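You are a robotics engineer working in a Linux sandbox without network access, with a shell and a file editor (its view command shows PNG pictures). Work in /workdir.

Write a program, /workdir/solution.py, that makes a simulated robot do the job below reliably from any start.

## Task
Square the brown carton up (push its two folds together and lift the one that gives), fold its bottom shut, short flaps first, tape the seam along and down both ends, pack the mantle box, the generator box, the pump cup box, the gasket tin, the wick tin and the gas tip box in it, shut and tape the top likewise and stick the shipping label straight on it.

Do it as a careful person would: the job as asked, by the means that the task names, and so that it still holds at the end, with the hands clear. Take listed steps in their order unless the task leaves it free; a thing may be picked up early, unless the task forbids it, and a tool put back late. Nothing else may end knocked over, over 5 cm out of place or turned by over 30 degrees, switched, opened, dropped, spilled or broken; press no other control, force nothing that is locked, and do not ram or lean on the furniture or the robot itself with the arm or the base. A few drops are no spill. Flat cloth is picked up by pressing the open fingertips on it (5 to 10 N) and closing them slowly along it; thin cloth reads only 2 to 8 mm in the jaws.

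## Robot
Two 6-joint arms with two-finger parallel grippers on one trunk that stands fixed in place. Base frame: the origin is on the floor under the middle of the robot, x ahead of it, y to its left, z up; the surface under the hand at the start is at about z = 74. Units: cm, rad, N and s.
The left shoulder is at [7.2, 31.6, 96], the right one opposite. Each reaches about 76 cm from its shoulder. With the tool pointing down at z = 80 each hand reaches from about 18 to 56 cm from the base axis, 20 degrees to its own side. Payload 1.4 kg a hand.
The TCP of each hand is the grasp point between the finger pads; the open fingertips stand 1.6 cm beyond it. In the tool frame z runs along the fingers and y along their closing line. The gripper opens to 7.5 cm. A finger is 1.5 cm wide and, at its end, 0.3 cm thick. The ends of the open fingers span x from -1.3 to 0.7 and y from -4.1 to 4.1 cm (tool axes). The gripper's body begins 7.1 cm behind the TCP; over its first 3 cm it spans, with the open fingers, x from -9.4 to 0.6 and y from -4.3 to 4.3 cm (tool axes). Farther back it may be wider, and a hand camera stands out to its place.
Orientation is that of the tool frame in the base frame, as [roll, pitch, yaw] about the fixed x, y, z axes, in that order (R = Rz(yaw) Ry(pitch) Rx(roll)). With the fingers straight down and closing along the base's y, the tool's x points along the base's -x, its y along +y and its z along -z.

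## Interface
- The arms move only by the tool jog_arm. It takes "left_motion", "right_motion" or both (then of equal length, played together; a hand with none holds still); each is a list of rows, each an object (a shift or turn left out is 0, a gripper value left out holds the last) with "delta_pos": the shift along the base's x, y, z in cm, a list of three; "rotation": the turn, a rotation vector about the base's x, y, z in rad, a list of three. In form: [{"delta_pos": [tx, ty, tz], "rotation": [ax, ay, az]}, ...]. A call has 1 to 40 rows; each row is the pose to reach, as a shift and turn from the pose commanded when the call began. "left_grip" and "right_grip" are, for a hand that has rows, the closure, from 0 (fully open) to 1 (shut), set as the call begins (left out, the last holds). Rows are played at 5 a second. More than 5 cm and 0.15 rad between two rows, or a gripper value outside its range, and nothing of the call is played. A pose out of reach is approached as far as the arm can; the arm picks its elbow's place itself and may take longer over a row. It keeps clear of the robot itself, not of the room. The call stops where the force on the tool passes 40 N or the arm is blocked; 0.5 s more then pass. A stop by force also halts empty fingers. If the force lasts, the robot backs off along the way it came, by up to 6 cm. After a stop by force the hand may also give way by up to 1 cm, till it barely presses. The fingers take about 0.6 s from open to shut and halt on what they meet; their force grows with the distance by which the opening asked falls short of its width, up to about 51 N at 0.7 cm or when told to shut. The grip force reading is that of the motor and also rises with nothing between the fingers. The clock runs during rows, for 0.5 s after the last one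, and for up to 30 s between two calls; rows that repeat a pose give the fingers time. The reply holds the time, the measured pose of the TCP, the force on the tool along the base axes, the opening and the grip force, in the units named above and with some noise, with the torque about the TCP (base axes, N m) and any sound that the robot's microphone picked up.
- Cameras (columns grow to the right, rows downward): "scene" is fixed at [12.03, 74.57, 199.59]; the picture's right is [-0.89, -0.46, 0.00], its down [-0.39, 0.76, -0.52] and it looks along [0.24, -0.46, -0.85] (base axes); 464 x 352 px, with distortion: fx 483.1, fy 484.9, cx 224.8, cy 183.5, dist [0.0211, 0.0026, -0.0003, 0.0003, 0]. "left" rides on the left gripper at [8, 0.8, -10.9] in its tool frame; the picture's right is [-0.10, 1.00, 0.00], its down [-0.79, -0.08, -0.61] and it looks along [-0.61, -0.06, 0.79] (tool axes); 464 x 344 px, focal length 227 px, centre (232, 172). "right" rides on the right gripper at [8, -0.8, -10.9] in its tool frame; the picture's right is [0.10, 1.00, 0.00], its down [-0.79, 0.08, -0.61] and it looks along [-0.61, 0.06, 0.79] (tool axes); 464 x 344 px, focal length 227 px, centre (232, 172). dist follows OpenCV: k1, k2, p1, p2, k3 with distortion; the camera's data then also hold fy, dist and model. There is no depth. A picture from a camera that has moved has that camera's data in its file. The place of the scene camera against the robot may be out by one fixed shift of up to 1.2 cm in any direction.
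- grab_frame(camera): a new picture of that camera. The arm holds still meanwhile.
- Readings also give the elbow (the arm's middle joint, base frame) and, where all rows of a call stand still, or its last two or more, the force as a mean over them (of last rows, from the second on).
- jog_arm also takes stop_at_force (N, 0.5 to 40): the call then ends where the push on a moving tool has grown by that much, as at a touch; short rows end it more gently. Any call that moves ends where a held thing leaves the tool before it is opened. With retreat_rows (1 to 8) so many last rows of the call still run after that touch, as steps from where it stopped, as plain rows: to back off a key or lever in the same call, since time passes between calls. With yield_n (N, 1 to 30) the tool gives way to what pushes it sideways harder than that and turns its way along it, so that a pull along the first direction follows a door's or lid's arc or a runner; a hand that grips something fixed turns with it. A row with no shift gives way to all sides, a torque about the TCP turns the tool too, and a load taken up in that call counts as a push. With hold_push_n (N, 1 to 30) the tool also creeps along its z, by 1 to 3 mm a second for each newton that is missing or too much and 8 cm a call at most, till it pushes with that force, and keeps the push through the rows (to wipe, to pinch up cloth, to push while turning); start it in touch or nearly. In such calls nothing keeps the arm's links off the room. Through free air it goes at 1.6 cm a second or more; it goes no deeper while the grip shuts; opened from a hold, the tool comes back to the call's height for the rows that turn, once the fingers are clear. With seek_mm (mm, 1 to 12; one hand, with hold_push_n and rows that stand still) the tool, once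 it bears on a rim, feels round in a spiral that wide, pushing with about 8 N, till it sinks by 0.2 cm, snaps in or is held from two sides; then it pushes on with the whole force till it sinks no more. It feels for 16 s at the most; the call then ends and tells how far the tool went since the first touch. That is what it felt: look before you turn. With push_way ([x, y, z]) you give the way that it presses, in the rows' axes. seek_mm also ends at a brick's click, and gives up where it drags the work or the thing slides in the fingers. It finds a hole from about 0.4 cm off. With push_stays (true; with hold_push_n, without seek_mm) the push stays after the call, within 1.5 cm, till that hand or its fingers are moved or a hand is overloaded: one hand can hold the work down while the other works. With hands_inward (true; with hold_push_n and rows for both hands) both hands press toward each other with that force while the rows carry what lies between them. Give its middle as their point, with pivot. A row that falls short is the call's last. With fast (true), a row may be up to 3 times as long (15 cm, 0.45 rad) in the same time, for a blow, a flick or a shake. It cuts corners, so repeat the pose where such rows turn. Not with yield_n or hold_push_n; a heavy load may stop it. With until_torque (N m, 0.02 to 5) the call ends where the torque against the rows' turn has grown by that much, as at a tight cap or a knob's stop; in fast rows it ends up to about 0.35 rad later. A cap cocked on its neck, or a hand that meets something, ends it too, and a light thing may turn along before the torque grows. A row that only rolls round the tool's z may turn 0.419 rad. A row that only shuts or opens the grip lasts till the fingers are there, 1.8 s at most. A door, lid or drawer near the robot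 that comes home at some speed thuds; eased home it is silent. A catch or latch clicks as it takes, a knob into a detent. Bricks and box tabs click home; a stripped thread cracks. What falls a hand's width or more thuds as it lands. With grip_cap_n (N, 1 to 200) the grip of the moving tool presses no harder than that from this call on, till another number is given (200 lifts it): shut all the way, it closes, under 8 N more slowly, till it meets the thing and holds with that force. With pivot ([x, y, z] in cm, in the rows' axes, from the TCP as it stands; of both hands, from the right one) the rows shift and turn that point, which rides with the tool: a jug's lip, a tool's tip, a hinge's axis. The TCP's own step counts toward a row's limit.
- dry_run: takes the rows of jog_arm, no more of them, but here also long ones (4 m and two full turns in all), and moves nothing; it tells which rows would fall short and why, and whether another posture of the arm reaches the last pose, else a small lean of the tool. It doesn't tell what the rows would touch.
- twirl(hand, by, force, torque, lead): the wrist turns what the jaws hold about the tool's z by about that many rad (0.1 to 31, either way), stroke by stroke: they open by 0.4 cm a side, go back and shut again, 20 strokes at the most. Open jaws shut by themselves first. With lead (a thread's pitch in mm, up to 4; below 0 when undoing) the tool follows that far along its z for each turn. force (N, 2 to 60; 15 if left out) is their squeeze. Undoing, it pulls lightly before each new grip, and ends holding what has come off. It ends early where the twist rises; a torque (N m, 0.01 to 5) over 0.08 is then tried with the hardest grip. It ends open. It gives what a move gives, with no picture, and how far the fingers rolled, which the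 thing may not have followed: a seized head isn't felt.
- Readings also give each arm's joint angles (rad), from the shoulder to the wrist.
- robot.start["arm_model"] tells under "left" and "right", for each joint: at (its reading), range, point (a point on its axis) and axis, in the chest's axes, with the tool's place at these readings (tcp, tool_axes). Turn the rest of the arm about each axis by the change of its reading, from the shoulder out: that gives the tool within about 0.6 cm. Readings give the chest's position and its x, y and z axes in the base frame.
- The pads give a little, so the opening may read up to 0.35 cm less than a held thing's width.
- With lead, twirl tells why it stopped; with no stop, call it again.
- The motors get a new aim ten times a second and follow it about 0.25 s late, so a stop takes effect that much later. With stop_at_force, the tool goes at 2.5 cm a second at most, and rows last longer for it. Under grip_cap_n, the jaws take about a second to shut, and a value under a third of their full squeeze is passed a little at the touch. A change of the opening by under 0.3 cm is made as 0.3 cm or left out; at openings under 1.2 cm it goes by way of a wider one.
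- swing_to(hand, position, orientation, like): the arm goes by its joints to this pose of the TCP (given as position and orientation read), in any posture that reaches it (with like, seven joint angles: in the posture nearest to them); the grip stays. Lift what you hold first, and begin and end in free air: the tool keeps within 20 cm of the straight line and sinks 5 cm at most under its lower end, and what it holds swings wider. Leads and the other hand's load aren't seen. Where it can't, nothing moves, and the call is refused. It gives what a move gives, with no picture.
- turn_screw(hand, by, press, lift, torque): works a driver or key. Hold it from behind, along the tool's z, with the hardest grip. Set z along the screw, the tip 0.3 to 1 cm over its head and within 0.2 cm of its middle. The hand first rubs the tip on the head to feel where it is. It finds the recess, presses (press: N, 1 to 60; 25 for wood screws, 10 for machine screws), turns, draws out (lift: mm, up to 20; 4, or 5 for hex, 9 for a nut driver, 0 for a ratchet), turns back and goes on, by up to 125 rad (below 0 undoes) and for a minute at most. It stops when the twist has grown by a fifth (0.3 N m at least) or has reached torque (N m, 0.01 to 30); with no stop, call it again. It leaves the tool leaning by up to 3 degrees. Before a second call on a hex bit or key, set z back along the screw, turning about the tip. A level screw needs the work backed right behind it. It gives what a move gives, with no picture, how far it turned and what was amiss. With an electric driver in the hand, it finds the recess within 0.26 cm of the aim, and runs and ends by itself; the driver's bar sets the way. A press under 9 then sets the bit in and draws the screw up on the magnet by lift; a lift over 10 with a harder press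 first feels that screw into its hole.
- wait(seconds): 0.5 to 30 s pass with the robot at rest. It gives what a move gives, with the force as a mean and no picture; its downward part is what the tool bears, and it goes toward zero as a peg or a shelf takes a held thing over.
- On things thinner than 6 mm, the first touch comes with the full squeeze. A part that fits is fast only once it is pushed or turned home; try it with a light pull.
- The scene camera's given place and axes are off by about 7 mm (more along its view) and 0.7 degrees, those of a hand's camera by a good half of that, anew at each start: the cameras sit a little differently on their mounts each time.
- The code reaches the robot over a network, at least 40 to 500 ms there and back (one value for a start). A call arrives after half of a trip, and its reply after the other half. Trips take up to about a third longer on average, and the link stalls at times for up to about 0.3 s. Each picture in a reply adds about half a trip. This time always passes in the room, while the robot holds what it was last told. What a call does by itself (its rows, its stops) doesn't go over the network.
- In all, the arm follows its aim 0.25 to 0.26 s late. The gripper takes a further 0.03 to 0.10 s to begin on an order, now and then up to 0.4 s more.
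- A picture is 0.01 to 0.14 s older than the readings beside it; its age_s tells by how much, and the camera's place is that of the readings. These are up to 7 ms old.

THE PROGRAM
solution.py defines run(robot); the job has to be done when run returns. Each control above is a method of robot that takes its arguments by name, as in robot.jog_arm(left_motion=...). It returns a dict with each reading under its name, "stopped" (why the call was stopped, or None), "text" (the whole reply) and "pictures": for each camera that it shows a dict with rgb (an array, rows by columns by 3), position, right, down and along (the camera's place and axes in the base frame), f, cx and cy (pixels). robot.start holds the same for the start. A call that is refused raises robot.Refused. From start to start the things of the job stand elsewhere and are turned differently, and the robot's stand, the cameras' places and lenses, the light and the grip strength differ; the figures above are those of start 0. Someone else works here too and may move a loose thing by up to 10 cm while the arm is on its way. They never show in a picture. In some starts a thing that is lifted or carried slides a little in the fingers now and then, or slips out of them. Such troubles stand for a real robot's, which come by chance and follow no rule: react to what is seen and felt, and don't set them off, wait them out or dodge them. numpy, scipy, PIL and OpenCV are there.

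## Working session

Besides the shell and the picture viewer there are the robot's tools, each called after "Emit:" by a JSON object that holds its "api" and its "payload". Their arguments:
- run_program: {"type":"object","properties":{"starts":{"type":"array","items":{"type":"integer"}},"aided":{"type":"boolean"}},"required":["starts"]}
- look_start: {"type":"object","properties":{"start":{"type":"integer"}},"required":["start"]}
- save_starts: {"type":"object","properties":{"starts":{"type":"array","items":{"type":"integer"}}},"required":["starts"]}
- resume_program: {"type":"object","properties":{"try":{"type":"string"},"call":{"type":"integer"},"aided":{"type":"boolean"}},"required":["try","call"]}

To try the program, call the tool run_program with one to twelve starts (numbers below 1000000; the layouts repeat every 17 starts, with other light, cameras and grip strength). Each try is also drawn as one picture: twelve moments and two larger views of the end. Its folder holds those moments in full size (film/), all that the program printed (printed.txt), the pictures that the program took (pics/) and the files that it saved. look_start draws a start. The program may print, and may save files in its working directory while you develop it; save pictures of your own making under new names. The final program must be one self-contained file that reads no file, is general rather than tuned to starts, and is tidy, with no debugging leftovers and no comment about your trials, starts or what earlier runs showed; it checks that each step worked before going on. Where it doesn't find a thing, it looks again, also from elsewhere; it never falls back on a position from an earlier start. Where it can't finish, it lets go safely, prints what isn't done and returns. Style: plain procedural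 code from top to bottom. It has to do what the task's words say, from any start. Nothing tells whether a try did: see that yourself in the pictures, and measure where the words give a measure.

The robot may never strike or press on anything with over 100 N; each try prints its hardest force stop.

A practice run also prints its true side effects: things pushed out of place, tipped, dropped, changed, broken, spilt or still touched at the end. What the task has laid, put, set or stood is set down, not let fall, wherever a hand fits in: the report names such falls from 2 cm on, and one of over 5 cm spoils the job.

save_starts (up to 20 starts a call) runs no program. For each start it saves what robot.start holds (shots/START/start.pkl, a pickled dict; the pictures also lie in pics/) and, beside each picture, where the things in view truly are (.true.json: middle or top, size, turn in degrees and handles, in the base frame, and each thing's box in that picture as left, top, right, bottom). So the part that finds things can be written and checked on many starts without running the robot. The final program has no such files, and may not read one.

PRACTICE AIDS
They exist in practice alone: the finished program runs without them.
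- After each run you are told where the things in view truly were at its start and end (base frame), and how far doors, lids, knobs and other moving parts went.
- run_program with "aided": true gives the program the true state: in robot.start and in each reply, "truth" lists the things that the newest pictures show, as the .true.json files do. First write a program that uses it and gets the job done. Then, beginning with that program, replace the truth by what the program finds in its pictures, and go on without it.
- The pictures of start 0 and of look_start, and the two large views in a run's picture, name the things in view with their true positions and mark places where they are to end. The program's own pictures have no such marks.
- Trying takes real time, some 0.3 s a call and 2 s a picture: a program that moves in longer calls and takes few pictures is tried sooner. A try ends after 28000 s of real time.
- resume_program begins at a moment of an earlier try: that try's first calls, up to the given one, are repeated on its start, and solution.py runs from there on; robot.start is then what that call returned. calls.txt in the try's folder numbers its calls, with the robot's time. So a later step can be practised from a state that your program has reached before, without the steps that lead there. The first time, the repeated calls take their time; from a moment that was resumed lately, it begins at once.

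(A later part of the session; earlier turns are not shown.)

Emit:
{"api": "run_program", "payload": {"starts": [513,514,515,516,517,518,519,520,521,522,523,524]}}

```text
start 513: the program ran to its end; ended at 1535 s after 585 calls; force stops 0; side effects: none; picture: runs/192_start513/film.png
truly, at the start (base frame, cm): mantle box middle [52.8, 36.8, 76.7], turned -110.0 degrees; brown carton inside top [35.7, 4.9, 81.8], turned -106.0 degrees; generator box middle [32.2, 42.9, 76.4], turned -110.0 degrees; pump cup box middle [49.6, 26.8, 76.6], turned -106.0 degrees; gasket tin middle [43.0, 40.5, 76.4], turned -110.0 degrees; wick tin middle [39.6, 30.0, 76.8], turned -106.0 degrees; gas tip box middle [28.8, 32.5, 76.5], turned -105.0 degrees; shipping label middle [39.0, -53.0, 82.7], turned -90.0 degrees; brown carton back bottom flap middle [27.4, -8.3, 75.1], turned to 0.0 degrees (shut 90.0, open 0.0); brown carton front bottom flap middle [31.4, 6.1, 74.2], turned to 0.0 degrees (shut 90.0, open 0.0); brown carton back wall middle [36.0, -10.7, 75.1], turned to 178.0 degrees (shut 90.0, open 0.0); brown carton left bottom flap middle [32.8, 9.4, 74.8], turned to 0.0 degrees (shut 90.0, open 0.0); brown carton left wall middle [40.9, 7.1, 74.8], turned to 2.0 degrees (shut 90.0, open 0.0); brown carton back top flap middle [44.5, -13.1, 75.1], turned to 0.0 degrees (shut 90.0, open 0.0); order board middle [40.8, 35.4, 74.6], turned -108.0 degrees; brown carton front top flap middle [48.6, 1.4, 74.2], turned to 0.0 degrees (shut 90.0, open 0.0)
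truly, at the end (base frame, cm): brown carton middle [43.7, 1.4, 79.2], turned 12.0 degrees; shipping label middle [44.5, -2.8, 84.5], turned -77.0 degrees; red tape gun middle [39.0, -37.6, 78.1], turned -1.0 degrees; brown carton left top flap middle [38.1, -7.6, 83.9], turned to 90.0 degrees (shut 90.0, open 0.0); brown carton back top flap middle [46.1, -9.9, 84.3], turned to 90.0 degrees (shut 90.0, open 0.0); order board middle [40.8, 35.4, 74.6], turned -108.0 degrees; brown carton left wall middle [34.3, -8.5, 79.2], turned to 89.7 degrees (shut 90.0, open 0.0); brown carton back wall middle [46.9, -13.6, 79.2], turned to 90.3 degrees (shut 90.0, open 0.0); packing tool board middle [39.5, -44.5, 74.6], turned -90.0 degrees; brown carton front top flap middle [44.5, -2.3, 84.3], turned to 90.3 degrees (shut 90.0, open 0.0); label feeder middle [41.6, -53.0, 78.9], turned -90.0 degrees; brown carton right top flap middle [52.5, -4.6, 83.9], turned to 90.0 degrees (shut 90.0, open 0.0)
truly, parts that move: brown carton back bottom flap turns from 90 (shut) to 0 (open) degrees: 0 at the start, -8.6 to 90.4 on the way, 90 at the end; brown carton front bottom flap turns from 90 (shut) to 0 (open) degrees: 0 at the start, -0.5 to 90.4 on the way, 90 at the end; brown carton back wall turns from 90 (shut) to 0 (open) degrees: 178 at the start, 45 to 178 on the way, 90.3 at the end; brown carton left bottom flap turns from 90 (shut) to 0 (open) degrees: 0 at the start, 0 to 164.5 on the way, 89.7 at the end; brown carton left wall turns from 90 (shut) to 0 (open) degrees: 2 at the start, 2 to 135 on the way, 89.7 at the end; brown carton back top flap turns from 90 (shut) to 0 (open) degrees: 0 at the start, -0.7 to 90.3 on the way, 90 at the end; brown carton front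 top flap turns from 90 (shut) to 0 (open) degrees: 0 at the start, -1.7 to 90.3 on the way, 90.3 at the end; brown carton right bottom flap turns from 90 (shut) to 0 (open) degrees: -0 at the start, -1.3 to 163.1 on the way, 89.7 at the end
The carton is packed, taped and labelled.

start 514: the program ran to its end; ended at 1237 s after 454 calls; force stops 0; side effects: none; picture: runs/192_start514/film.png
truly, at the start (base frame, cm): brown carton middle [41.5, 10.4, 74.2], turned -104.0 degrees; mantle box middle [46.7, 37.8, 76.7], turned -163.0 degrees; brown carton inside top [37.1, 11.5, 81.8], turned -104.0 degrees; generator box middle [39.1, 57.9, 76.4], turned -162.0 degrees; pump cup box middle [36.8, 34.3, 76.6], turned -158.0 degrees; gasket tin middle [43.7, 47.9, 76.4], turned -163.0 degrees; wick tin middle [33.3, 44.2, 76.8], turned -158.0 degrees; gas tip box middle [28.7, 54.3, 76.5], turned -158.0 degrees; shipping label middle [42.8, -41.4, 82.7], turned -90.0 degrees; brown carton back bottom flap middle [29.3, -2.0, 75.1], turned to 0.0 degrees (shut 90.0, open 0.0); brown carton back wall middle [37.9, -4.1, 75.1], turned to 178.0 degrees (shut 90.0, open 0.0); brown carton front bottom flap middle [32.8, 12.5, 74.2], turned to 0.0 degrees (shut 90.0, open 0.0); brown carton left bottom flap middle [34.0, 15.9, 74.8], turned to 0.0 degrees (shut 90.0, open 0.0); brown carton left wall middle [42.3, 13.8, 74.8], turned to 2.0 degrees (shut 90.0, open 0.0); brown carton back top flap middle [46.5, -6.2, 75.1], turned to 0.0 degrees (shut 90.0, open 0.0); copper reserve cap middle [32.5, 71.2, 76.1], turned -90.0 degrees
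truly, at the end (base frame, cm): brown carton middle [42.7, 2.3, 79.2], turned 11.0 degrees; shipping label middle [43.3, -2.0, 84.5], turned -79.0 degrees; red tape gun middle [43.2, -25.9, 78.1], turned 1.0 degrees; brown carton left top flap middle [36.8, -6.7, 83.9], turned to 90.0 degrees (shut 90.0, open 0.0); brown carton back top flap middle [44.7, -9.1, 84.3], turned to 90.0 degrees (shut 90.0, open 0.0); label feeder middle [45.4, -41.4, 78.9], turned -90.0 degrees; packing tool board middle [43.3, -32.9, 74.6], turned -90.0 degrees; brown carton back wall middle [45.4, -12.9, 79.2], turned to 89.4 degrees (shut 90.0, open 0.0); brown carton left wall middle [33.1, -7.4, 79.2], turned to 90.6 degrees (shut 90.0, open 0.0); brown carton front top flap middle [43.4, -1.5, 84.3], turned to 90.3 degrees (shut 90.0, open 0.0); order board middle [38.3, 46.5, 74.6], turned -161.0 degrees
truly, parts that move: brown carton back bottom flap turns from 90 (shut) to 0 (open) degrees: 0 at the start, -11.8 to 90.3 on the way, 90 at the end; brown carton back wall turns from 90 (shut) to 0 (open) degrees: 178 at the start, 45 to 178 on the way, 89.4 at the end; brown carton front bottom flap turns from 90 (shut) to 0 (open) degrees: 0 at the start, -0.7 to 90.3 on the way, 90 at the end; brown carton left bottom flap turns from 90 (shut) to 0 (open) degrees: 0 at the start, 0 to 169.1 on the way, 89.7 at the end; brown carton left wall turns from 90 (shut) to 0 (open) degrees: 2 at the start, 2 to 135 on the way, 90.6 at the end; brown carton back top flap turns from 90 (shut) to 0 (open) degrees: 0 at the start, -1.2 to 90.3 on the way, 90 at the end; brown carton right bottom flap turns from 90 (shut) to 0 (open) degrees: -0 at the start, -0.8 to 163.6 on the way, 89.7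 at the end; brown carton right wall turns from 90 (shut) to 0 (open) degrees: 2 at the start, 2 to 91.1 on the way, 90.7 at the end
The carton is packed, taped and labelled.

start 515: the program ran to its end; ended at 1222 s after 446 calls; force stops 0; side effects: none; picture: runs/192_start515/film.png
truly, at the start (base frame, cm): brown carton middle [34.4, -1.7, 74.2], turned -103.0 degrees; mantle box middle [33.5, 19.3, 76.7], turned 123.0 degrees; brown carton inside top [30.0, -0.7, 81.8], turned -103.0 degrees; generator box middle [50.8, 32.1, 76.4], turned 123.0 degrees; pump cup box middle [27.4, 27.9, 76.6], turned 127.0 degrees; gasket tin middle [42.4, 24.9, 76.4], turned 123.0 degrees; wick tin middle [36.0, 33.9, 76.8], turned 127.0 degrees; gas tip box middle [44.4, 41.1, 76.5], turned 128.0 degrees; brown carton front bottom flap middle [25.7, 0.2, 74.2], turned to 0.0 degrees (shut 90.0, open 0.0); brown carton back bottom flap middle [22.4, -14.4, 75.1], turned to 0.0 degrees (shut 90.0, open 0.0); brown carton left bottom flap middle [26.9, 3.6, 74.8], turned to 0.0 degrees (shut 90.0, open 0.0); brown carton back wall middle [31.1, -16.4, 75.1], turned to 178.0 degrees (shut 90.0, open 0.0); brown carton left wall middle [35.2, 1.7, 74.8], turned to 2.0 degrees (shut 90.0, open 0.0); brown carton front top flap middle [43.1, -3.7, 74.2], turned to 0.0 degrees (shut 90.0, open 0.0); brown carton back top flap middle [39.8, -18.3, 75.1], turned to 0.0 degrees (shut 90.0, open 0.0); brown carton left top flap middle [43.4, -0.2, 74.8], turned to 0.0 degrees (shut 90.0, open 0.0)
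truly, at the end (base frame, cm): brown carton middle [45.0, 1.8, 79.2], turned 8.0 degrees; shipping label middle [45.5, -2.7, 84.6], turned -81.0 degrees; order board middle [39.6, 29.7, 74.6], turned 125.0 degrees; brown carton left top flap middle [38.7, -6.8, 83.9], turned to 89.9 degrees (shut 90.0, open 0.0); brown carton back top flap middle [46.5, -9.6, 84.3], turned to 90.0 degrees (shut 90.0, open 0.0); red tape gun middle [40.1, -42.7, 78.1], turned -2.0 degrees; brown carton left wall middle [34.9, -7.3, 79.2], turned to 90.0 degrees (shut 90.0, open 0.0); brown carton back wall middle [47.0, -13.4, 79.2], turned to 90.0 degrees (shut 90.0, open 0.0); brown carton front top flap middle [45.5, -2.0, 84.3], turned to 90.2 degrees (shut 90.0, open 0.0); packing tool board middle [40.5, -49.5, 74.6], turned -91.0 degrees; copper reserve cap middle [32.5, 56.2, 76.1], turned -90.0 degrees; label feeder middle [42.4, -58.0, 78.9], turned -91.0 degrees; black outer flame cap middle [41.0, 56.2, 76.4], turned -90.0 degrees; inner flame cap middle [49.5, 56.2, 76.1], turned -90.0 degrees; stove burner board middle [41.0, 60.0, 75.1], turned -90.0 degrees; winged air valve middle [32.5, 63.3, 76.2], turned -90.0 degrees
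truly, parts that move: brown carton front bottom flap turns from 90 (shut) to 0 (open) degrees: 0 at the start, -0.9 to 90.3 on the way, 90 at the end; brown carton back bottom flap turns from 90 (shut) to 0 (open) degrees: 0 at the start, -11.3 to 90.3 on the way, 90 at the end; brown carton left bottom flap turns from 90 (shut) to 0 (open) degrees: 0 at the start, 0 to 161.9 on the way, 89.7 at the end; brown carton back wall turns from 90 (shut) to 0 (open) degrees: 178 at the start, 45 to 178 on the way, 90 at the end; brown carton left wall turns from 90 (shut) to 0 (open) degrees: 2 at the start, 2 to 135 on the way, 90 at the end; brown carton front top flap turns from 90 (shut) to 0 (open) degrees: 0 at the start, -1.7 to 90.3 on the way, 90.2 at the end; brown carton back top flap turns from 90 (shut) to 0 (open) degrees: 0 at the start, -1.6 to 90.3 on the way, 90 at the end; brown carton left top flap turns from 90 (shut) to 0 (open) degrees: 0 at the start, -1.6 to 162.5 on the way, 89.9 at the end
The carton is packed, taped and labelled.

start 516: the program ran to its end; ended at 1203 s after 461 calls; force stops 0; side effects: none; picture: runs/192_start516/film.png
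truly, at the start (base frame, cm): brown carton middle [43.7, 7.5, 74.2], turned -93.0 degrees; mantle box middle [57.3, 40.2, 76.7], turned -99.0 degrees; brown carton inside top [39.3, 7.7, 81.8], turned -93.0 degrees; generator box middle [35.9, 42.5, 76.4], turned -99.0 degrees; pump cup box middle [55.9, 29.8, 76.6], turned -95.0 degrees; gasket tin middle [46.9, 42.1, 76.4], turned -100.0 degrees; wick tin middle [45.5, 31.1, 76.8], turned -95.0 degrees; gas tip box middle [34.5, 31.6, 76.5], turned -95.0 degrees; shipping label middle [44.4, -46.3, 82.7], turned -88.0 degrees; brown carton back bottom flap middle [34.2, -7.1, 75.1], turned to 0.0 degrees (shut 90.0, open 0.0); brown carton front bottom flap middle [34.9, 7.9, 74.2], turned to 0.0 degrees (shut 90.0, open 0.0); brown carton left bottom flap middle [35.4, 11.4, 74.8], turned to 0.0 degrees (shut 90.0, open 0.0); order board middle [45.7, 36.7, 74.6], turned -97.0 degrees; brown carton back wall middle [43.0, -7.5, 75.1], turned to 178.0 degrees (shut 90.0, open 0.0); brown carton left wall middle [43.9, 11.0, 74.8], turned to 2.0 degrees (shut 90.0, open 0.0); brown carton back top flap middle [51.9, -7.9, 75.1], turned to 0.0 degrees (shut 90.0, open 0.0)
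truly, at the end (base frame, cm): brown carton middle [42.3, 2.9, 79.2], turned 12.0 degrees; shipping label middle [43.0, -1.2, 84.5], turned -79.0 degrees; red tape gun middle [44.2, -30.9, 78.1], turned 2.0 degrees; brown carton left top flap middle [36.6, -6.1, 83.9], turned to 90.8 degrees (shut 90.0, open 0.0); brown carton back top flap middle [44.6, -8.4, 84.3], turned to 90.1 degrees (shut 90.0, open 0.0); brown carton back wall middle [45.4, -12.2, 79.2], turned to 90.2 degrees (shut 90.0, open 0.0); brown carton left wall middle [32.8, -6.9, 79.2], turned to 89.8 degrees (shut 90.0, open 0.0); packing tool board middle [44.6, -37.8, 74.6], turned -88.0 degrees; order board middle [45.7, 36.7, 74.6], turned -97.0 degrees; label feeder middle [47.0, -46.2, 78.9], turned -88.0 degrees; brown carton front top flap middle [43.0, -0.8, 84.3], turned to 90.3 degrees (shut 90.0, open 0.0); brown carton right top flap middle [51.0, -3.2, 83.9], turned to 90.1 degrees (shut 90.0, open 0.0)
truly, parts that move: brown carton back bottom flap turns from 90 (shut) to 0 (open) degrees: 0 at the start, -11.2 to 90.3 on the way, 90 at the end; brown carton front bottom flap turns from 90 (shut) to 0 (open) degrees: 0 at the start, -1.5 to 90.3 on the way, 90 at the end; brown carton left bottom flap turns from 90 (shut) to 0 (open) degrees: 0 at the start, 0 to 164.7 on the way, 89.7 at the end; brown carton back wall turns from 90 (shut) to 0 (open) degrees: 178 at the start, 45 to 178 on the way, 90.2 at the end; brown carton left wall turns from 90 (shut) to 0 (open) degrees: 2 at the start, 2 to 135 on the way, 89.8 at the end; brown carton back top flap turns from 90 (shut) to 0 (open) degrees: 0 at the start, -1.3 to 90.4 on the way, 90.1 at the end; brown carton left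 top flap turns from 90 (shut) to 0 (open) degrees: 0 at the start, -1.7 to 164 on the way, 90.8 at the end; brown carton front top flap turns from 90 (shut) to 0 (open) degrees: 0 at the start, -1.3 to 90.4 on the way, 90.3 at the end
The carton is packed, taped and labelled.

start 517: the program ran to its end; ended at 1226 s after 474 calls; force stops 0; side effects: none; picture: runs/192_start517/film.png
truly, at the start (base frame, cm): brown carton middle [40.4, -10.3, 74.2], turned 13.0 degrees; mantle box middle [56.5, 29.4, 76.7], turned -145.0 degrees; generator box middle [43.2, 46.3, 76.4], turned -145.0 degrees; pump cup box middle [48.1, 23.1, 76.6], turned -141.0 degrees; gasket tin middle [50.6, 38.1, 76.4], turned -145.0 degrees; wick tin middle [41.8, 31.5, 76.8], turned -141.0 degrees; gas tip box middle [34.4, 39.7, 76.5], turned -141.0 degrees; brown carton left top flap middle [35.1, -2.8, 74.8], turned to 0.0 degrees (shut 90.0, open 0.0); brown carton left wall middle [37.0, -11.1, 74.8], turned to 2.0 degrees (shut 90.0, open 0.0); brown carton front top flap middle [38.4, -1.6, 74.2], turned to 0.0 degrees (shut 90.0, open 0.0); copper reserve cap middle [37.5, 61.2, 76.1], turned -90.0 degrees; brown carton left bottom flap middle [38.9, -19.3, 74.8], turned to 0.0 degrees (shut 90.0, open 0.0); brown carton front bottom flap middle [42.4, -18.9, 74.2], turned to 0.0 degrees (shut 90.0, open 0.0); winged air valve middle [37.5, 68.3, 76.2], turned -90.0 degrees; black outer flame cap middle [46.0, 61.2, 76.4], turned -90.0 degrees; order board middle [45.9, 35.2, 74.6], turned -143.0 degrees
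truly, at the end (base frame, cm): brown carton middle [42.5, 1.7, 79.2], turned 11.0 degrees; shipping label middle [42.9, -2.6, 84.5], turned -80.0 degrees; brown carton left top flap middle [36.6, -7.3, 83.9], turned to 90.0 degrees (shut 90.0, open 0.0); brown carton back top flap middle [44.6, -9.7, 84.3], turned to 90.0 degrees (shut 90.0, open 0.0); brown carton back wall middle [45.3, -13.5, 79.2], turned to 89.7 degrees (shut 90.0, open 0.0); brown carton left wall middle [32.9, -8.0, 79.2], turned to 90.3 degrees (shut 90.0, open 0.0); red tape gun middle [48.0, -35.1, 78.1], turned 1.0 degrees; order board middle [45.9, 35.2, 74.6], turned -143.0 degrees; brown carton front top flap middle [43.2, -2.1, 84.3], turned to 90.3 degrees (shut 90.0, open 0.0); packing tool board middle [48.3, -41.9, 74.6], turned -88.0 degrees; brown carton right top flap middle [51.1, -4.5, 83.9], turned to 90.0 degrees (shut 90.0, open 0.0); label feeder middle [50.6, -50.3, 78.9], turned -88.0 degrees; copper reserve cap middle [37.5, 61.2, 76.1], turned -90.0 degrees; black outer flame cap middle [46.0, 61.2, 76.4], turned -90.0 degrees
truly, parts that move: brown carton left top flap turns from 90 (shut) to 0 (open) degrees: 0 at the start, -1.5 to 163.3 on the way, 90 at the end; brown carton left wall turns from 90 (shut) to 0 (open) degrees: 2 at the start, 2 to 135 on the way, 90.3 at the end; brown carton front top flap turns from 90 (shut) to 0 (open) degrees: 0 at the start, -1.2 to 90.3 on the way, 90.3 at the end; brown carton left bottom flap turns from 90 (shut) to 0 (open) degrees: 0 at the start, 0 to 165.9 on the way, 89.8 at the end; brown carton front bottom flap turns from 90 (shut) to 0 (open) degrees: 0 at the start, -1 to 90.4 on the way, 90.2 at the end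; brown carton back bottom flap turns from 90 (shut) to 0 (open) degrees: 0 at the start, -12 to 90.4 on the way, 90 at the end; brown carton back wall turns from 90 (shut) to 0 (open) degrees: 178 at the start, 45 to 178 on the way, 89.7 at the end; brown carton back top flap turns from 90 (shut) to 0 (open) degrees: 0 at the start, -1.3 to 90.3 on the way, 90 at the end
The carton is packed, taped and labelled.

start 518: the program ran to its end; ended at 1150 s after 437 calls; force stops 0; side effects: none; picture: runs/192_start518/film.png
truly, at the start (base frame, cm): brown carton middle [37.0, 4.8, 74.2], turned -90.0 degrees; mantle box middle [28.3, 40.0, 76.7], turned 69.0 degrees; brown carton inside top [32.5, 4.8, 81.8], turned -90.0 degrees; generator box middle [48.8, 33.7, 76.4], turned 70.0 degrees; pump cup box middle [31.6, 50.0, 76.6], turned 74.0 degrees; gasket tin middle [38.1, 36.2, 76.4], turned 69.0 degrees; wick tin middle [41.6, 46.7, 76.8], turned 74.0 degrees; gas tip box middle [52.3, 44.1, 76.5], turned 74.0 degrees; shipping label middle [41.0, -46.5, 82.7], turned -90.0 degrees; brown carton front bottom flap middle [28.1, 4.8, 74.2], turned to 0.0 degrees (shut 90.0, open 0.0); brown carton left bottom flap middle [28.5, 8.3, 74.8], turned to 0.0 degrees (shut 90.0, open 0.0); brown carton back bottom flap middle [28.1, -10.2, 75.1], turned to 0.0 degrees (shut 90.0, open 0.0); order board middle [40.3, 41.3, 74.6], turned 71.0 degrees; brown carton left wall middle [37.0, 8.3, 74.8], turned to 2.0 degrees (shut 90.0, open 0.0); brown carton back wall middle [37.0, -10.2, 75.1], turned to 178.0 degrees (shut 90.0, open 0.0); brown carton front top flap middle [45.9, 4.8, 74.2], turned to 0.0 degrees (shut 90.0, open 0.0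)
truly, at the end (base frame, cm): brown carton middle [43.8, 2.5, 79.2], turned 11.0 degrees; shipping label middle [44.7, -1.8, 84.5], turned -78.0 degrees; red tape gun middle [41.3, -31.2, 78.1], turned -2.0 degrees; brown carton left top flap middle [38.0, -6.5, 83.9], turned to 90.0 degrees (shut 90.0, open 0.0); brown carton back top flap middle [46.0, -8.9, 84.3], turned to 90.0 degrees (shut 90.0, open 0.0); packing tool board middle [41.5, -38.0, 74.6], turned -90.0 degrees; brown carton left wall middle [34.3, -7.2, 79.2], turned to 90.3 degrees (shut 90.0, open 0.0); brown carton back wall middle [46.7, -12.6, 79.2], turned to 89.7 degrees (shut 90.0, open 0.0); order board middle [40.3, 41.3, 74.6], turned 72.0 degrees; label feeder middle [43.6, -46.5, 78.9], turned -90.0 degrees; brown carton front top flap middle [44.6, -1.3, 84.3], turned to 90.3 degrees (shut 90.0, open 0.0)
truly, parts that move: brown carton front bottom flap turns from 90 (shut) to 0 (open) degrees: 0 at the start, -0.5 to 90.3 on the way, 90 at the end; brown carton left bottom flap turns from 90 (shut) to 0 (open) degrees: 0 at the start, 0 to 162.6 on the way, 89.7 at the end; brown carton back bottom flap turns from 90 (shut) to 0 (open) degrees: 0 at the start, -12.4 to 90.3 on the way, 90 at the end; brown carton left wall turns from 90 (shut) to 0 (open) degrees: 2 at the start, 2 to 135 on the way, 90.3 at the end; brown carton back wall turns from 90 (shut) to 0 (open) degrees: 178 at the start, 45 to 178 on the way, 89.7 at the end; brown carton front top flap turns from 90 (shut) to 0 (open) degrees: 0 at the start, -1.4 to 90.3 on the way, 90.3 at the end; brown carton back top flap turns from 90 (shut) to 0 (open) degrees: 0 at the start, -1.7 to 90.3 on the way, 90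 at the end; brown carton left top flap turns from 90 (shut) to 0 (open) degrees: 0 at the start, -1.6 to 162.2 on the way, 90 at the end
The carton is packed, taped and labelled.

start 519: the program ran to its end; ended at 1255 s after 456 calls; force stops 0; side effects: none; picture: runs/192_start519/film.png
truly, at the start (base frame, cm): brown carton middle [40.9, 0.1, 74.2], turned -94.0 degrees; mantle box middle [55.2, 25.6, 76.7], turned -152.0 degrees; brown carton inside top [36.4, 0.4, 81.8], turned -94.0 degrees; generator box middle [44.0, 43.9, 76.4], turned -152.0 degrees; pump cup box middle [46.2, 20.3, 76.6], turned -148.0 degrees; gasket tin middle [50.4, 34.9, 76.4], turned -152.0 degrees; wick tin middle [40.9, 29.4, 76.8], turned -148.0 degrees; gas tip box middle [34.5, 38.4, 76.5], turned -147.0 degrees; shipping label middle [47.5, -49.8, 82.7], turned -90.0 degrees; brown carton front bottom flap middle [32.0, 0.7, 74.2], turned to 0.0 degrees (shut 90.0, open 0.0); brown carton left bottom flap middle [32.6, 4.2, 74.8], turned to 0.0 degrees (shut 90.0, open 0.0); brown carton back bottom flap middle [31.1, -14.3, 75.1], turned to 0.0 degrees (shut 90.0, open 0.0); brown carton left wall middle [41.1, 3.6, 74.8], turned to 2.0 degrees (shut 90.0, open 0.0); order board middle [45.4, 32.6, 74.6], turned -150.0 degrees; brown carton back wall middle [39.9, -14.8, 75.1], turned to 178.0 degrees (shut 90.0, open 0.0); brown carton left top flap middle [49.6, 3.1, 74.8], turned to 0.0 degrees (shut 90.0, open 0.0)
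truly, at the end (base frame, cm): brown carton middle [42.5, 2.7, 79.2], turned 13.0 degrees; shipping label middle [43.1, -1.3, 84.5], turned -76.0 degrees; brown carton left top flap middle [36.8, -6.6, 83.9], turned to 90.0 degrees (shut 90.0, open 0.0); brown carton back top flap middle [44.7, -8.7, 84.3], turned to 90.0 degrees (shut 90.0, open 0.0); brown carton left wall middle [33.1, -7.4, 79.2], turned to 91.5 degrees (shut 90.0, open 0.0); order board middle [45.4, 32.6, 74.6], turned -150.0 degrees; brown carton back wall middle [45.5, -12.4, 79.2], turned to 88.5 degrees (shut 90.0, open 0.0); red tape gun middle [47.6, -34.5, 78.1], turned 0.0 degrees; brown carton front top flap middle [43.3, -1.1, 84.3], turned to 90.3 degrees (shut 90.0, open 0.0); packing tool board middle [48.0, -41.3, 74.6], turned -90.0 degrees; label feeder middle [50.1, -49.8, 78.9], turned -90.0 degrees; copper reserve cap middle [37.5, 61.2, 76.1], turned -90.0 degrees; black outer flame cap middle [46.0, 61.2, 76.4], turned -90.0 degrees
truly, parts that move: brown carton front bottom flap turns from 90 (shut) to 0 (open) degrees: 0 at the start, -1 to 90.3 on the way, 90 at the end; brown carton left bottom flap turns from 90 (shut) to 0 (open) degrees: 0 at the start, 0 to 167.1 on the way, 89.7 at the end; brown carton back bottom flap turns from 90 (shut) to 0 (open) degrees: 0 at the start, -11.7 to 90.3 on the way, 90 at the end; brown carton left wall turns from 90 (shut) to 0 (open) degrees: 2 at the start, 2 to 135 on the way, 91.5 at the end; brown carton back wall turns from 90 (shut) to 0 (open) degrees: 178 at the start, 45 to 178 on the way, 88.5 at the end; brown carton left top flap turns from 90 (shut) to 0 (open) degrees: 0 at the start, -1.4 to 165.1 on the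 way, 90 at the end; brown carton back top flap turns from 90 (shut) to 0 (open) degrees: 0 at the start, -1.5 to 90.3 on the way, 90 at the end; brown carton front top flap turns from 90 (shut) to 0 (open) degrees: 0 at the start, -1.5 to 90.3 on the way, 90.3 at the end
The carton is packed, taped and labelled.

start 520: the program ran to its end; ended at 1336 s after 522 calls; force stops 0; side effects: none; picture: runs/192_start520/film.png
truly, at the start (base frame, cm): brown carton middle [45.4, -5.9, 74.2], turned -86.0 degrees; mantle box middle [56.6, 14.4, 76.7], turned -172.0 degrees; brown carton inside top [40.9, -6.2, 81.8], turned -86.0 degrees; generator box middle [52.2, 35.5, 76.4], turned -171.0 degrees; pump cup box middle [46.3, 12.5, 76.6], turned -167.0 degrees; gasket tin middle [55.2, 24.8, 76.4], turned -172.0 degrees; wick tin middle [44.4, 22.8, 76.8], turned -167.0 degrees; gas tip box middle [41.4, 33.5, 76.5], turned -167.0 degrees; shipping label middle [52.7, -56.0, 82.7], turned -89.0 degrees; brown carton front bottom flap middle [36.5, -6.5, 74.2], turned to 0.0 degrees (shut 90.0, open 0.0); brown carton left bottom flap middle [36.7, -3.0, 74.8], turned to 0.0 degrees (shut 90.0, open 0.0); brown carton back bottom flap middle [37.5, -21.5, 75.1], turned to 0.0 degrees (shut 90.0, open 0.0); brown carton left wall middle [45.2, -2.4, 74.8], turned to 2.0 degrees (shut 90.0, open 0.0); copper reserve cap middle [42.5, 56.2, 76.1], turned -90.0 degrees; brown carton back wall middle [46.4, -20.9, 75.1], turned to 178.0 degrees (shut 90.0, open 0.0); winged air valve middle [42.5, 63.3, 76.2], turned -90.0 degrees
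truly, at the end (base frame, cm): brown carton middle [42.2, 2.4, 79.2], turned 12.0 degrees; shipping label middle [43.4, -2.1, 84.5], turned -77.0 degrees; brown carton left top flap middle [36.8, -6.6, 83.9], turned to 90.3 degrees (shut 90.0, open 0.0); brown carton back top flap middle [45.0, -8.8, 84.3], turned to 90.1 degrees (shut 90.0, open 0.0); brown carton left wall middle [33.1, -7.5, 79.2], turned to 88.6 degrees (shut 90.0, open 0.0); brown carton back wall middle [45.8, -12.5, 79.2], turned to 91.4 degrees (shut 90.0, open 0.0); order board middle [49.7, 24.3, 74.6], turned -170.0 degrees; brown carton front top flap middle [43.0, -1.3, 84.3], turned to 90.3 degrees (shut 90.0, open 0.0); red tape gun middle [52.3, -40.5, 78.1], turned 0.0 degrees; brown carton right top flap middle [51.2, -3.6, 83.7], turned to 93.5 degrees (shut 90.0, open 0.0); packing tool board middle [53.0, -47.5, 74.6], turned -89.0 degrees; brown carton right wall middle [55.0, -2.7, 79.2], turned to 88.6 degrees (shut 90.0, open 0.0); label feeder middle [55.3, -55.9, 78.9], turned -89.0 degrees
truly, parts that move: brown carton front bottom flap turns from 90 (shut) to 0 (open) degrees: 0 at the start, 0 to 90.5 on the way, 90 at the end; brown carton left bottom flap turns from 90 (shut) to 0 (open) degrees: 0 at the start, 0 to 172 on the way, 89.7 at the end; brown carton back bottom flap turns from 90 (shut) to 0 (open) degrees: 0 at the start, -5.9 to 90.4 on the way, 90 at the end; brown carton left wall turns from 90 (shut) to 0 (open) degrees: 2 at the start, 2 to 135 on the way, 88.6 at the end; brown carton back wall turns from 90 (shut) to 0 (open) degrees: 178 at the start, 45 to 178 on the way, 91.4 at the end; brown carton back top flap turns from 90 (shut) to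 0 (open) degrees: 0 at the start, -0.5 to 90.5 on the way, 90.1 at the end; brown carton front top flap turns from 90 (shut) to 0 (open) degrees: 0 at the start, -1.3 to 90.4 on the way, 90.3 at the end; brown carton left top flap turns from 90 (shut) to 0 (open) degrees: 0 at the start, -1.5 to 165.3 on the way, 90.3 at the end
The carton is packed, taped and labelled.

start 521: the program ran to its end; ended at 1242 s after 451 calls; force stops 0; side effects: none; picture: runs/192_start521/film.png
truly, at the start (base frame, cm): brown carton middle [39.3, 12.0, 74.2], turned -90.0 degrees; mantle box middle [55.1, 34.8, 76.7], turned -161.0 degrees; brown carton inside top [34.9, 12.0, 81.8], turned -90.0 degrees; generator box middle [46.9, 54.6, 76.4], turned -161.0 degrees; pump cup box middle [45.3, 31.0, 76.6], turned -157.0 degrees; gasket tin middle [51.8, 44.7, 76.4], turned -161.0 degrees; wick tin middle [41.5, 40.8, 76.8], turned -157.0 degrees; gas tip box middle [36.6, 50.7, 76.5], turned -156.0 degrees; brown carton back bottom flap middle [30.3, -3.0, 75.1], turned to 0.0 degrees (shut 90.0, open 0.0); brown carton back wall middle [39.2, -3.0, 75.1], turned to 178.0 degrees (shut 90.0, open 0.0); brown carton front bottom flap middle [30.4, 12.0, 74.2], turned to 0.0 degrees (shut 90.0, open 0.0); brown carton left bottom flap middle [30.9, 15.5, 74.8], turned to 0.0 degrees (shut 90.0, open 0.0); brown carton left wall middle [39.4, 15.5, 74.8], turned to 2.0 degrees (shut 90.0, open 0.0); brown carton back top flap middle [48.1, -3.1, 75.1], turned to 0.0 degrees (shut 90.0, open 0.0); brown carton front top flap middle [48.2, 11.9, 74.2], turned to 0.0 degrees (shut 90.0, open 0.0); brown carton left top flap middle [47.8, 15.4, 74.8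], turned to 0.0 degrees (shut 90.0, open 0.0)
truly, at the end (base frame, cm): brown carton middle [43.1, 2.2, 79.2], turned 9.0 degrees; shipping label middle [43.4, -1.9, 84.6], turned -81.0 degrees; brown carton left top flap middle [37.0, -6.5, 83.9], turned to 89.9 degrees (shut 90.0, open 0.0); brown carton back top flap middle [44.9, -9.2, 84.3], turned to 90.0 degrees (shut 90.0, open 0.0); red tape gun middle [46.7, -26.0, 78.1], turned 1.0 degrees; brown carton back wall middle [45.4, -13.0, 79.2], turned to 90.1 degrees (shut 90.0, open 0.0); brown carton left wall middle [33.2, -7.1, 79.2], turned to 89.9 degrees (shut 90.0, open 0.0); packing tool board middle [47.7, -32.9, 74.6], turned -89.0 degrees; label feeder middle [50.0, -41.4, 78.9], turned -88.0 degrees; brown carton front top flap middle [43.7, -1.6, 84.3], turned to 90.2 degrees (shut 90.0, open 0.0); order board middle [46.5, 43.2, 74.6], turned -159.0 degrees
truly, parts that move: brown carton back bottom flap turns from 90 (shut) to 0 (open) degrees: 0 at the start, -11.8 to 90.3 on the way, 90 at the end; brown carton back wall turns from 90 (shut) to 0 (open) degrees: 178 at the start, 45 to 178 on the way, 90.1 at the end; brown carton front bottom flap turns from 90 (shut) to 0 (open) degrees: 0 at the start, -1.1 to 90.4 on the way, 90 at the end; brown carton left bottom flap turns from 90 (shut) to 0 (open) degrees: 0 at the start, 0 to 164.8 on the way, 89.7 at the end; brown carton left wall turns from 90 (shut) to 0 (open) degrees: 2 at the start, 2 to 135 on the way, 89.9 at the end; brown carton back top flap turns from 90 (shut) to 0 (open) degrees: 0 at the start, -1.2 to 90.3 on the way, 90 at the end; brown carton front top flap turns from 90 (shut) to 0 (open) degrees: 0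 at the start, -1.1 to 90.3 on the way, 90.2 at the end; brown carton left top flap turns from 90 (shut) to 0 (open) degrees: 0 at the start, -1.5 to 162.4 on the way, 89.9 at the end
The carton is packed, taped and labelled.

start 522: the program ran to its end; ended at 1291 s after 461 calls; force stops 0; side effects: none; picture: runs/192_start522/film.png
truly, at the start (base frame, cm): brown carton middle [48.1, 15.7, 74.2], turned -61.0 degrees; mantle box middle [52.2, 62.1, 76.7], turned -33.0 degrees; brown carton inside top [44.3, 13.5, 81.8], turned -61.0 degrees; generator box middle [41.5, 43.4, 76.4], turned -33.0 degrees; pump cup box middle [61.2, 56.7, 76.6], turned -29.0 degrees; gasket tin middle [46.3, 53.3, 76.4], turned -33.0 degrees; wick tin middle [55.8, 47.7, 76.8], turned -29.0 degrees; gas tip box middle [51.0, 37.7, 76.5], turned -28.0 degrees; shipping label middle [50.8, -36.5, 82.7], turned -86.0 degrees; brown carton left bottom flap middle [39.0, 14.6, 74.8], turned to 0.0 degrees (shut 90.0, open 0.0); brown carton front bottom flap middle [40.4, 11.3, 74.2], turned to 0.0 degrees (shut 90.0, open 0.0); brown carton back bottom flap middle [47.7, -1.8, 75.1], turned to 0.0 degrees (shut 90.0, open 0.0); brown carton left wall middle [46.4, 18.7, 74.8], turned to 2.0 degrees (shut 90.0, open 0.0); brown carton back wall middle [55.5, 2.6, 75.1], turned to 178.0 degrees (shut 90.0, open 0.0); brown carton left top flap middle [53.8, 22.9, 74.8], turned to 0.0 degrees (shut 90.0, open 0.0); brown carton front top flap middle [55.9, 20.0, 74.2], turned to 0.0 degrees (shut 90.0, open 0.0)
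truly, at the end (base frame, cm): brown carton middle [38.7, 5.7, 79.2], turned 16.0 degrees; shipping label middle [39.5, 1.8, 84.5], turned -73.0 degrees; brown carton left top flap middle [33.7, -3.8, 83.9], turned to 90.1 degrees (shut 90.0, open 0.0); brown carton back top flap middle [41.9, -5.4, 84.3], turned to 90.1 degrees (shut 90.0, open 0.0); brown carton back wall middle [42.9, -9.1, 79.2], turned to 89.9 degrees (shut 90.0, open 0.0); brown carton left wall middle [30.1, -4.8, 79.2], turned to 90.1 degrees (shut 90.0, open 0.0); brown carton front top flap middle [39.7, 2.0, 84.3], turned to 90.3 degrees (shut 90.0, open 0.0); red tape gun middle [49.9, -21.1, 78.1], turned 4.0 degrees; label feeder middle [53.4, -36.3, 78.9], turned -86.0 degrees; packing tool board middle [50.7, -28.0, 74.6], turned -86.0 degrees; brown carton right top flap middle [47.9, 0.4, 83.8], turned to 91.1 degrees (shut 90.0, open 0.0); order board middle [50.8, 50.1, 74.6], turned -31.0 degrees
truly, parts that move: brown carton left bottom flap turns from 90 (shut) to 0 (open) degrees: 0 at the start, 0 to 171.9 on the way, 89.7 at the end; brown carton front bottom flap turns from 90 (shut) to 0 (open) degrees: 0 at the start, -0.7 to 90.4 on the way, 90 at the end; brown carton back bottom flap turns from 90 (shut) to 0 (open) degrees: 0 at the start, -11.8 to 90.4 on the way, 90 at the end; brown carton left wall turns from 90 (shut) to 0 (open) degrees: 2 at the start, 2 to 135 on the way, 90.1 at the end; brown carton back wall turns from 90 (shut) to 0 (open) degrees: 178 at the start, 45 to 178 on the way, 89.9 at the end; brown carton left top flap turns from 90 (shut) to 0 (open) degrees: 0 at the start, -1.5 to 163.8 on the way, 90.1 at the end; brown carton front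 top flap turns from 90 (shut) to 0 (open) degrees: 0 at the start, -1 to 90.4 on the way, 90.3 at the end; brown carton back top flap turns from 90 (shut) to 0 (open) degrees: 0 at the start, -0.9 to 90.4 on the way, 90.1 at the end
The carton is packed, taped and labelled.

start 523: the program ran to its end; ended at 1274 s after 477 calls; force stops 0; side effects: none; picture: runs/192_start523/film.png
truly, at the start (base frame, cm): mantle box middle [62.1, 28.3, 76.7], turned -161.0 degrees; brown carton inside top [46.0, 3.1, 81.8], turned -98.0 degrees; generator box middle [53.9, 48.1, 76.4], turned -161.0 degrees; pump cup box middle [52.3, 24.5, 76.6], turned -157.0 degrees; gasket tin middle [58.8, 38.2, 76.4], turned -161.0 degrees; wick tin middle [48.5, 34.3, 76.8], turned -157.0 degrees; gas tip box middle [43.6, 44.2, 76.5], turned -156.0 degrees; shipping label middle [50.7, -50.2, 82.7], turned -86.0 degrees; brown carton back bottom flap middle [39.6, -11.2, 75.1], turned to 0.0 degrees (shut 90.0, open 0.0); brown carton right bottom flap middle [39.6, -14.7, 74.4], turned to -0.0 degrees (shut 90.0, open 0.0); brown carton front bottom flap middle [41.6, 3.7, 74.2], turned to 0.0 degrees (shut 90.0, open 0.0); brown carton left bottom flap middle [42.5, 7.1, 74.8], turned to 0.0 degrees (shut 90.0, open 0.0); brown carton back wall middle [48.4, -12.4, 75.1], turned to 178.0 degrees (shut 90.0, open 0.0); brown carton right wall middle [48.0, -15.9, 74.4], turned to 2.0 degrees (shut 90.0, open 0.0); brown carton left wall middle [50.9, 6.0, 74.8], turned to 2.0 degrees (shut 90.0, open 0.0); order board middle [53.5, 36.7, 74.6], turned -159.0 degrees
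truly, at the end (base frame, cm): brown carton middle [44.0, 1.7, 79.2], turned 14.0 degrees; shipping label middle [44.6, -2.7, 84.5], turned -76.0 degrees; brown carton left top flap middle [38.6, -7.6, 83.9], turned to 89.9 degrees (shut 90.0, open 0.0); brown carton back top flap middle [46.6, -9.6, 84.3], turned to 90.0 degrees (shut 90.0, open 0.0); brown carton left wall middle [34.9, -8.5, 79.2], turned to 90.3 degrees (shut 90.0, open 0.0); brown carton back wall middle [47.5, -13.3, 79.2], turned to 89.7 degrees (shut 90.0, open 0.0); red tape gun middle [49.7, -34.6, 78.1], turned 3.0 degrees; brown carton front top flap middle [44.9, -2.0, 84.3], turned to 90.3 degrees (shut 90.0, open 0.0); packing tool board middle [50.7, -41.7, 74.6], turned -86.0 degrees; order board middle [53.5, 36.7, 74.6], turned -159.0 degrees; brown carton right top flap middle [52.9, -4.0, 83.9], turned to 89.9 degrees (shut 90.0, open 0.0); label feeder middle [53.4, -50.1, 78.9], turned -86.0 degrees; copper reserve cap middle [42.5, 61.2, 76.1], turned -90.0 degrees
truly, parts that move: brown carton back bottom flap turns from 90 (shut) to 0 (open) degrees: 0 at the start, -11.4 to 90.3 on the way, 90 at the end; brown carton right bottom flap turns from 90 (shut) to 0 (open) degrees: -0 at the start, -1.9 to 162.5 on the way, 89.7 at the end; brown carton front bottom flap turns from 90 (shut) to 0 (open) degrees: 0 at the start, -0.4 to 90.3 on the way, 90 at the end; brown carton left bottom flap turns from 90 (shut) to 0 (open) degrees: 0 at the start, 0 to 166.5 on the way, 89.7 at the end; brown carton back wall turns from 90 (shut) to 0 (open) degrees: 178 at the start, 45 to 178 on the way, 89.7 at the end; brown carton right wall turns from 90 (shut) to 0 (open) degrees: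 2 at the start, 2 to 102.1 on the way, 90.3 at the end; brown carton left wall turns from 90 (shut) to 0 (open) degrees: 2 at the start, 2 to 135 on the way, 90.3 at the end; brown carton back top flap turns from 90 (shut) to 0 (open) degrees: 0 at the start, -1.2 to 90.3 on the way, 90 at the end
The carton is packed, taped and labelled.

start 524: the program ran to its end; ended at 1253 s after 435 calls; force stops 0; side effects: none; picture: runs/192_start524/film.png
truly, at the start (base frame, cm): mantle box middle [47.7, 54.4, 76.7], turned -23.0 degrees; brown carton inside top [41.0, 11.0, 81.8], turned -95.0 degrees; generator box middle [40.4, 34.1, 76.4], turned -23.0 degrees; pump cup box middle [57.5, 50.6, 76.6], turned -19.0 degrees; gasket tin middle [43.4, 44.8, 76.4], turned -23.0 degrees; wick tin middle [53.7, 40.8, 76.8], turned -19.0 degrees; gas tip box middle [50.7, 30.2, 76.5], turned -18.0 degrees; brown carton back bottom flap middle [35.3, -3.6, 75.1], turned to 0.0 degrees (shut 90.0, open 0.0); brown carton front bottom flap middle [36.6, 11.4, 74.2], turned to 0.0 degrees (shut 90.0, open 0.0); brown carton back wall middle [44.1, -4.4, 75.1], turned to 178.0 degrees (shut 90.0, open 0.0); brown carton left bottom flap middle [37.3, 14.8, 74.8], turned to 0.0 degrees (shut 90.0, open 0.0); brown carton left wall middle [45.8, 14.1, 74.8], turned to 2.0 degrees (shut 90.0, open 0.0); brown carton back top flap middle [53.0, -5.1, 75.1], turned to 0.0 degrees (shut 90.0, open 0.0); copper reserve cap middle [42.5, 71.2, 76.1], turned -90.0 degrees; brown carton front top flap middle [54.3, 9.8, 74.2], turned to 0.0 degrees (shut 90.0, open 0.0); brown carton left top flap middle [54.2, 13.3, 74.8], turned to 0.0 degrees (shut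 90.0, open 0.0)
truly, at the end (base frame, cm): brown carton middle [43.4, 2.4, 79.2], turned 13.0 degrees; shipping label middle [43.9, -1.7, 84.5], turned -76.0 degrees; brown carton left top flap middle [37.9, -6.8, 83.9], turned to 90.0 degrees (shut 90.0, open 0.0); brown carton back top flap middle [45.9, -8.9, 84.3], turned to 90.0 degrees (shut 90.0, open 0.0); brown carton left wall middle [34.2, -7.7, 79.2], turned to 90.2 degrees (shut 90.0, open 0.0); red tape gun middle [49.0, -27.6, 78.1], turned -2.0 degrees; brown carton back wall middle [46.8, -12.6, 79.2], turned to 89.8 degrees (shut 90.0, open 0.0); packing tool board middle [49.8, -34.5, 74.6], turned -91.0 degrees; label feeder middle [51.7, -43.1, 78.9], turned -91.0 degrees; brown carton front top flap middle [44.2, -1.3, 84.3], turned to 90.3 degrees (shut 90.0, open 0.0); order board middle [48.4, 42.3, 74.6], turned -21.0 degrees; brown carton right top flap middle [52.3, -3.4, 83.9], turned to 90.2 degrees (shut 90.0, open 0.0)
truly, parts that move: brown carton back bottom flap turns from 90 (shut) to 0 (open) degrees: 0 at the start, -11.5 to 90.3 on the way, 90 at the end; brown carton front bottom flap turns from 90 (shut) to 0 (open) degrees: 0 at the start, -1 to 90.3 on the way, 90 at the end; brown carton back wall turns from 90 (shut) to 0 (open) degrees: 178 at the start, 45 to 178 on the way, 89.8 at the end; brown carton left bottom flap turns from 90 (shut) to 0 (open) degrees: 0 at the start, 0 to 167.4 on the way, 89.7 at the end; brown carton left wall turns from 90 (shut) to 0 (open) degrees: 2 at the start, 2 to 135 on the way, 90.2 at the end; brown carton back top flap turns from 90 (shut) to 0 (open) degrees: 0 at the start, -1.3 to 90.3 on the way, 90 at the end; brown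 carton front top flap turns from 90 (shut) to 0 (open) degrees: 0 at the start, -1.2 to 90.3 on the way, 90.3 at the end; brown carton left top flap turns from 90 (shut) to 0 (open) degrees: 0 at the start, -1.4 to 164.8 on the way, 90 at the end
The carton is packed, taped and labelled.
```

```bash
cd /workdir && cat verify.py | head -60; python3 verify.py /tmp/v.png runs/192_start*; for d in runs/192_start*; do echo $d; cat $d/printed.txt | head; done
```

```text
"""python3 verify.py out run_dirs...: per try one row: bottom taped, its near tab, packed, top's near tab, end (left, right)"""
import json,glob,sys,cv2,numpy as np
rows=[]
for r in sys.argv[2:]:
    fs=sorted(glob.glob(r+'/pics/*_[lr]*.json'),key=lambda f:int(f.split('/')[-1].split('_')[0]))[24:]
    P=[np.array(json.load(open(f))['position']) for f in fs]; L=['left' in f for f in fs]
    close=[i for i in range(len(fs)) if L[i] and P[i][0]<19.5 and abs(P[i][1])<12 and P[i][2]<106]
    bottom=[i for i in close if P[i][2]>99]; top=[i for i in close if P[i][2]<=99]
    items=[i for i in range(bottom[-1]+1,top[0]) if L[i] and P[i][1]>8 and P[i][2]<106 and (i+1==len(fs) or L[i+1])]
    packed=next(i for i in range(items[-1]+1,len(fs)) if L[i] and not L[i+1])
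    print(r.split('/')[-1],'tape checks: bottom',len(bottom),'top',len(top),'item looks',len(items))
    row=[]
    for i in (bottom[-1]-2,bottom[-1],packed,packed+1,top[-1],len(fs)-2):
        im=cv2.imread(fs[i][:-4]+'png')[:215,72:392].copy(); cv2.putText(im,r.split('start')[-1]+' '+fs[i].split('/')[-1][:5],(3,208),0,0.45,(0,255,255),1); row.append(im)
    rows.append(np.hstack(row))
cv2.imwrite(sys.argv[1],np.vstack(rows))
192_start513 tape checks: bottom 1 top 1 item looks 6
192_start514 tape checks: bottom 1 top 1 item looks 7
192_start515 tape checks: bottom 1 top 1 item looks 6
192_start516 tape checks: bottom 1 top 1 item looks 6
192_start517 tape checks: bottom 1 top 1 item looks 6
192_start518 tape checks: bottom 1 top 1 item looks 6
192_start519 tape checks: bottom 1 top 1 item looks 9
192_start520 tape checks: bottom 1 top 2 item looks 6
192_start521 tape checks: bottom 1 top 1 item looks 6
192_start522 tape checks: bottom 1 top 1 item looks 6
192_start523 tape checks: bottom 1 top 1 item looks 6
192_start524 tape checks: bottom 1 top 1 item looks 6
runs/192_start513
The carton is packed, taped and labelled.
runs/192_start514
The carton is packed, taped and labelled.
runs/192_start515
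The carton is packed, taped and labelled.
runs/192_start516
The carton is packed, taped and labelled.
runs/192_start517
The carton is packed, taped and labelled.
runs/192_start518
The carton is packed, taped and labelled.
runs/192_start519
The carton is packed, taped and labelled.
runs/192_start520
The carton is packed, taped and labelled.
runs/192_start521
The carton is packed, taped and labelled.
runs/192_start522
The carton is packed, taped and labelled.
runs/192_start523
The carton is packed, taped and labelled.
runs/192_start524
The carton is packed, taped and labelled.
```

```bash
cd /workdir && python3 verify.py /tmp/v1.png runs/192_start51[3-8] >/dev/null; python3 verify.py /tmp/v2.png runs/192_start519 runs/192_start52* >/dev/null
```

```text
(no output)
```

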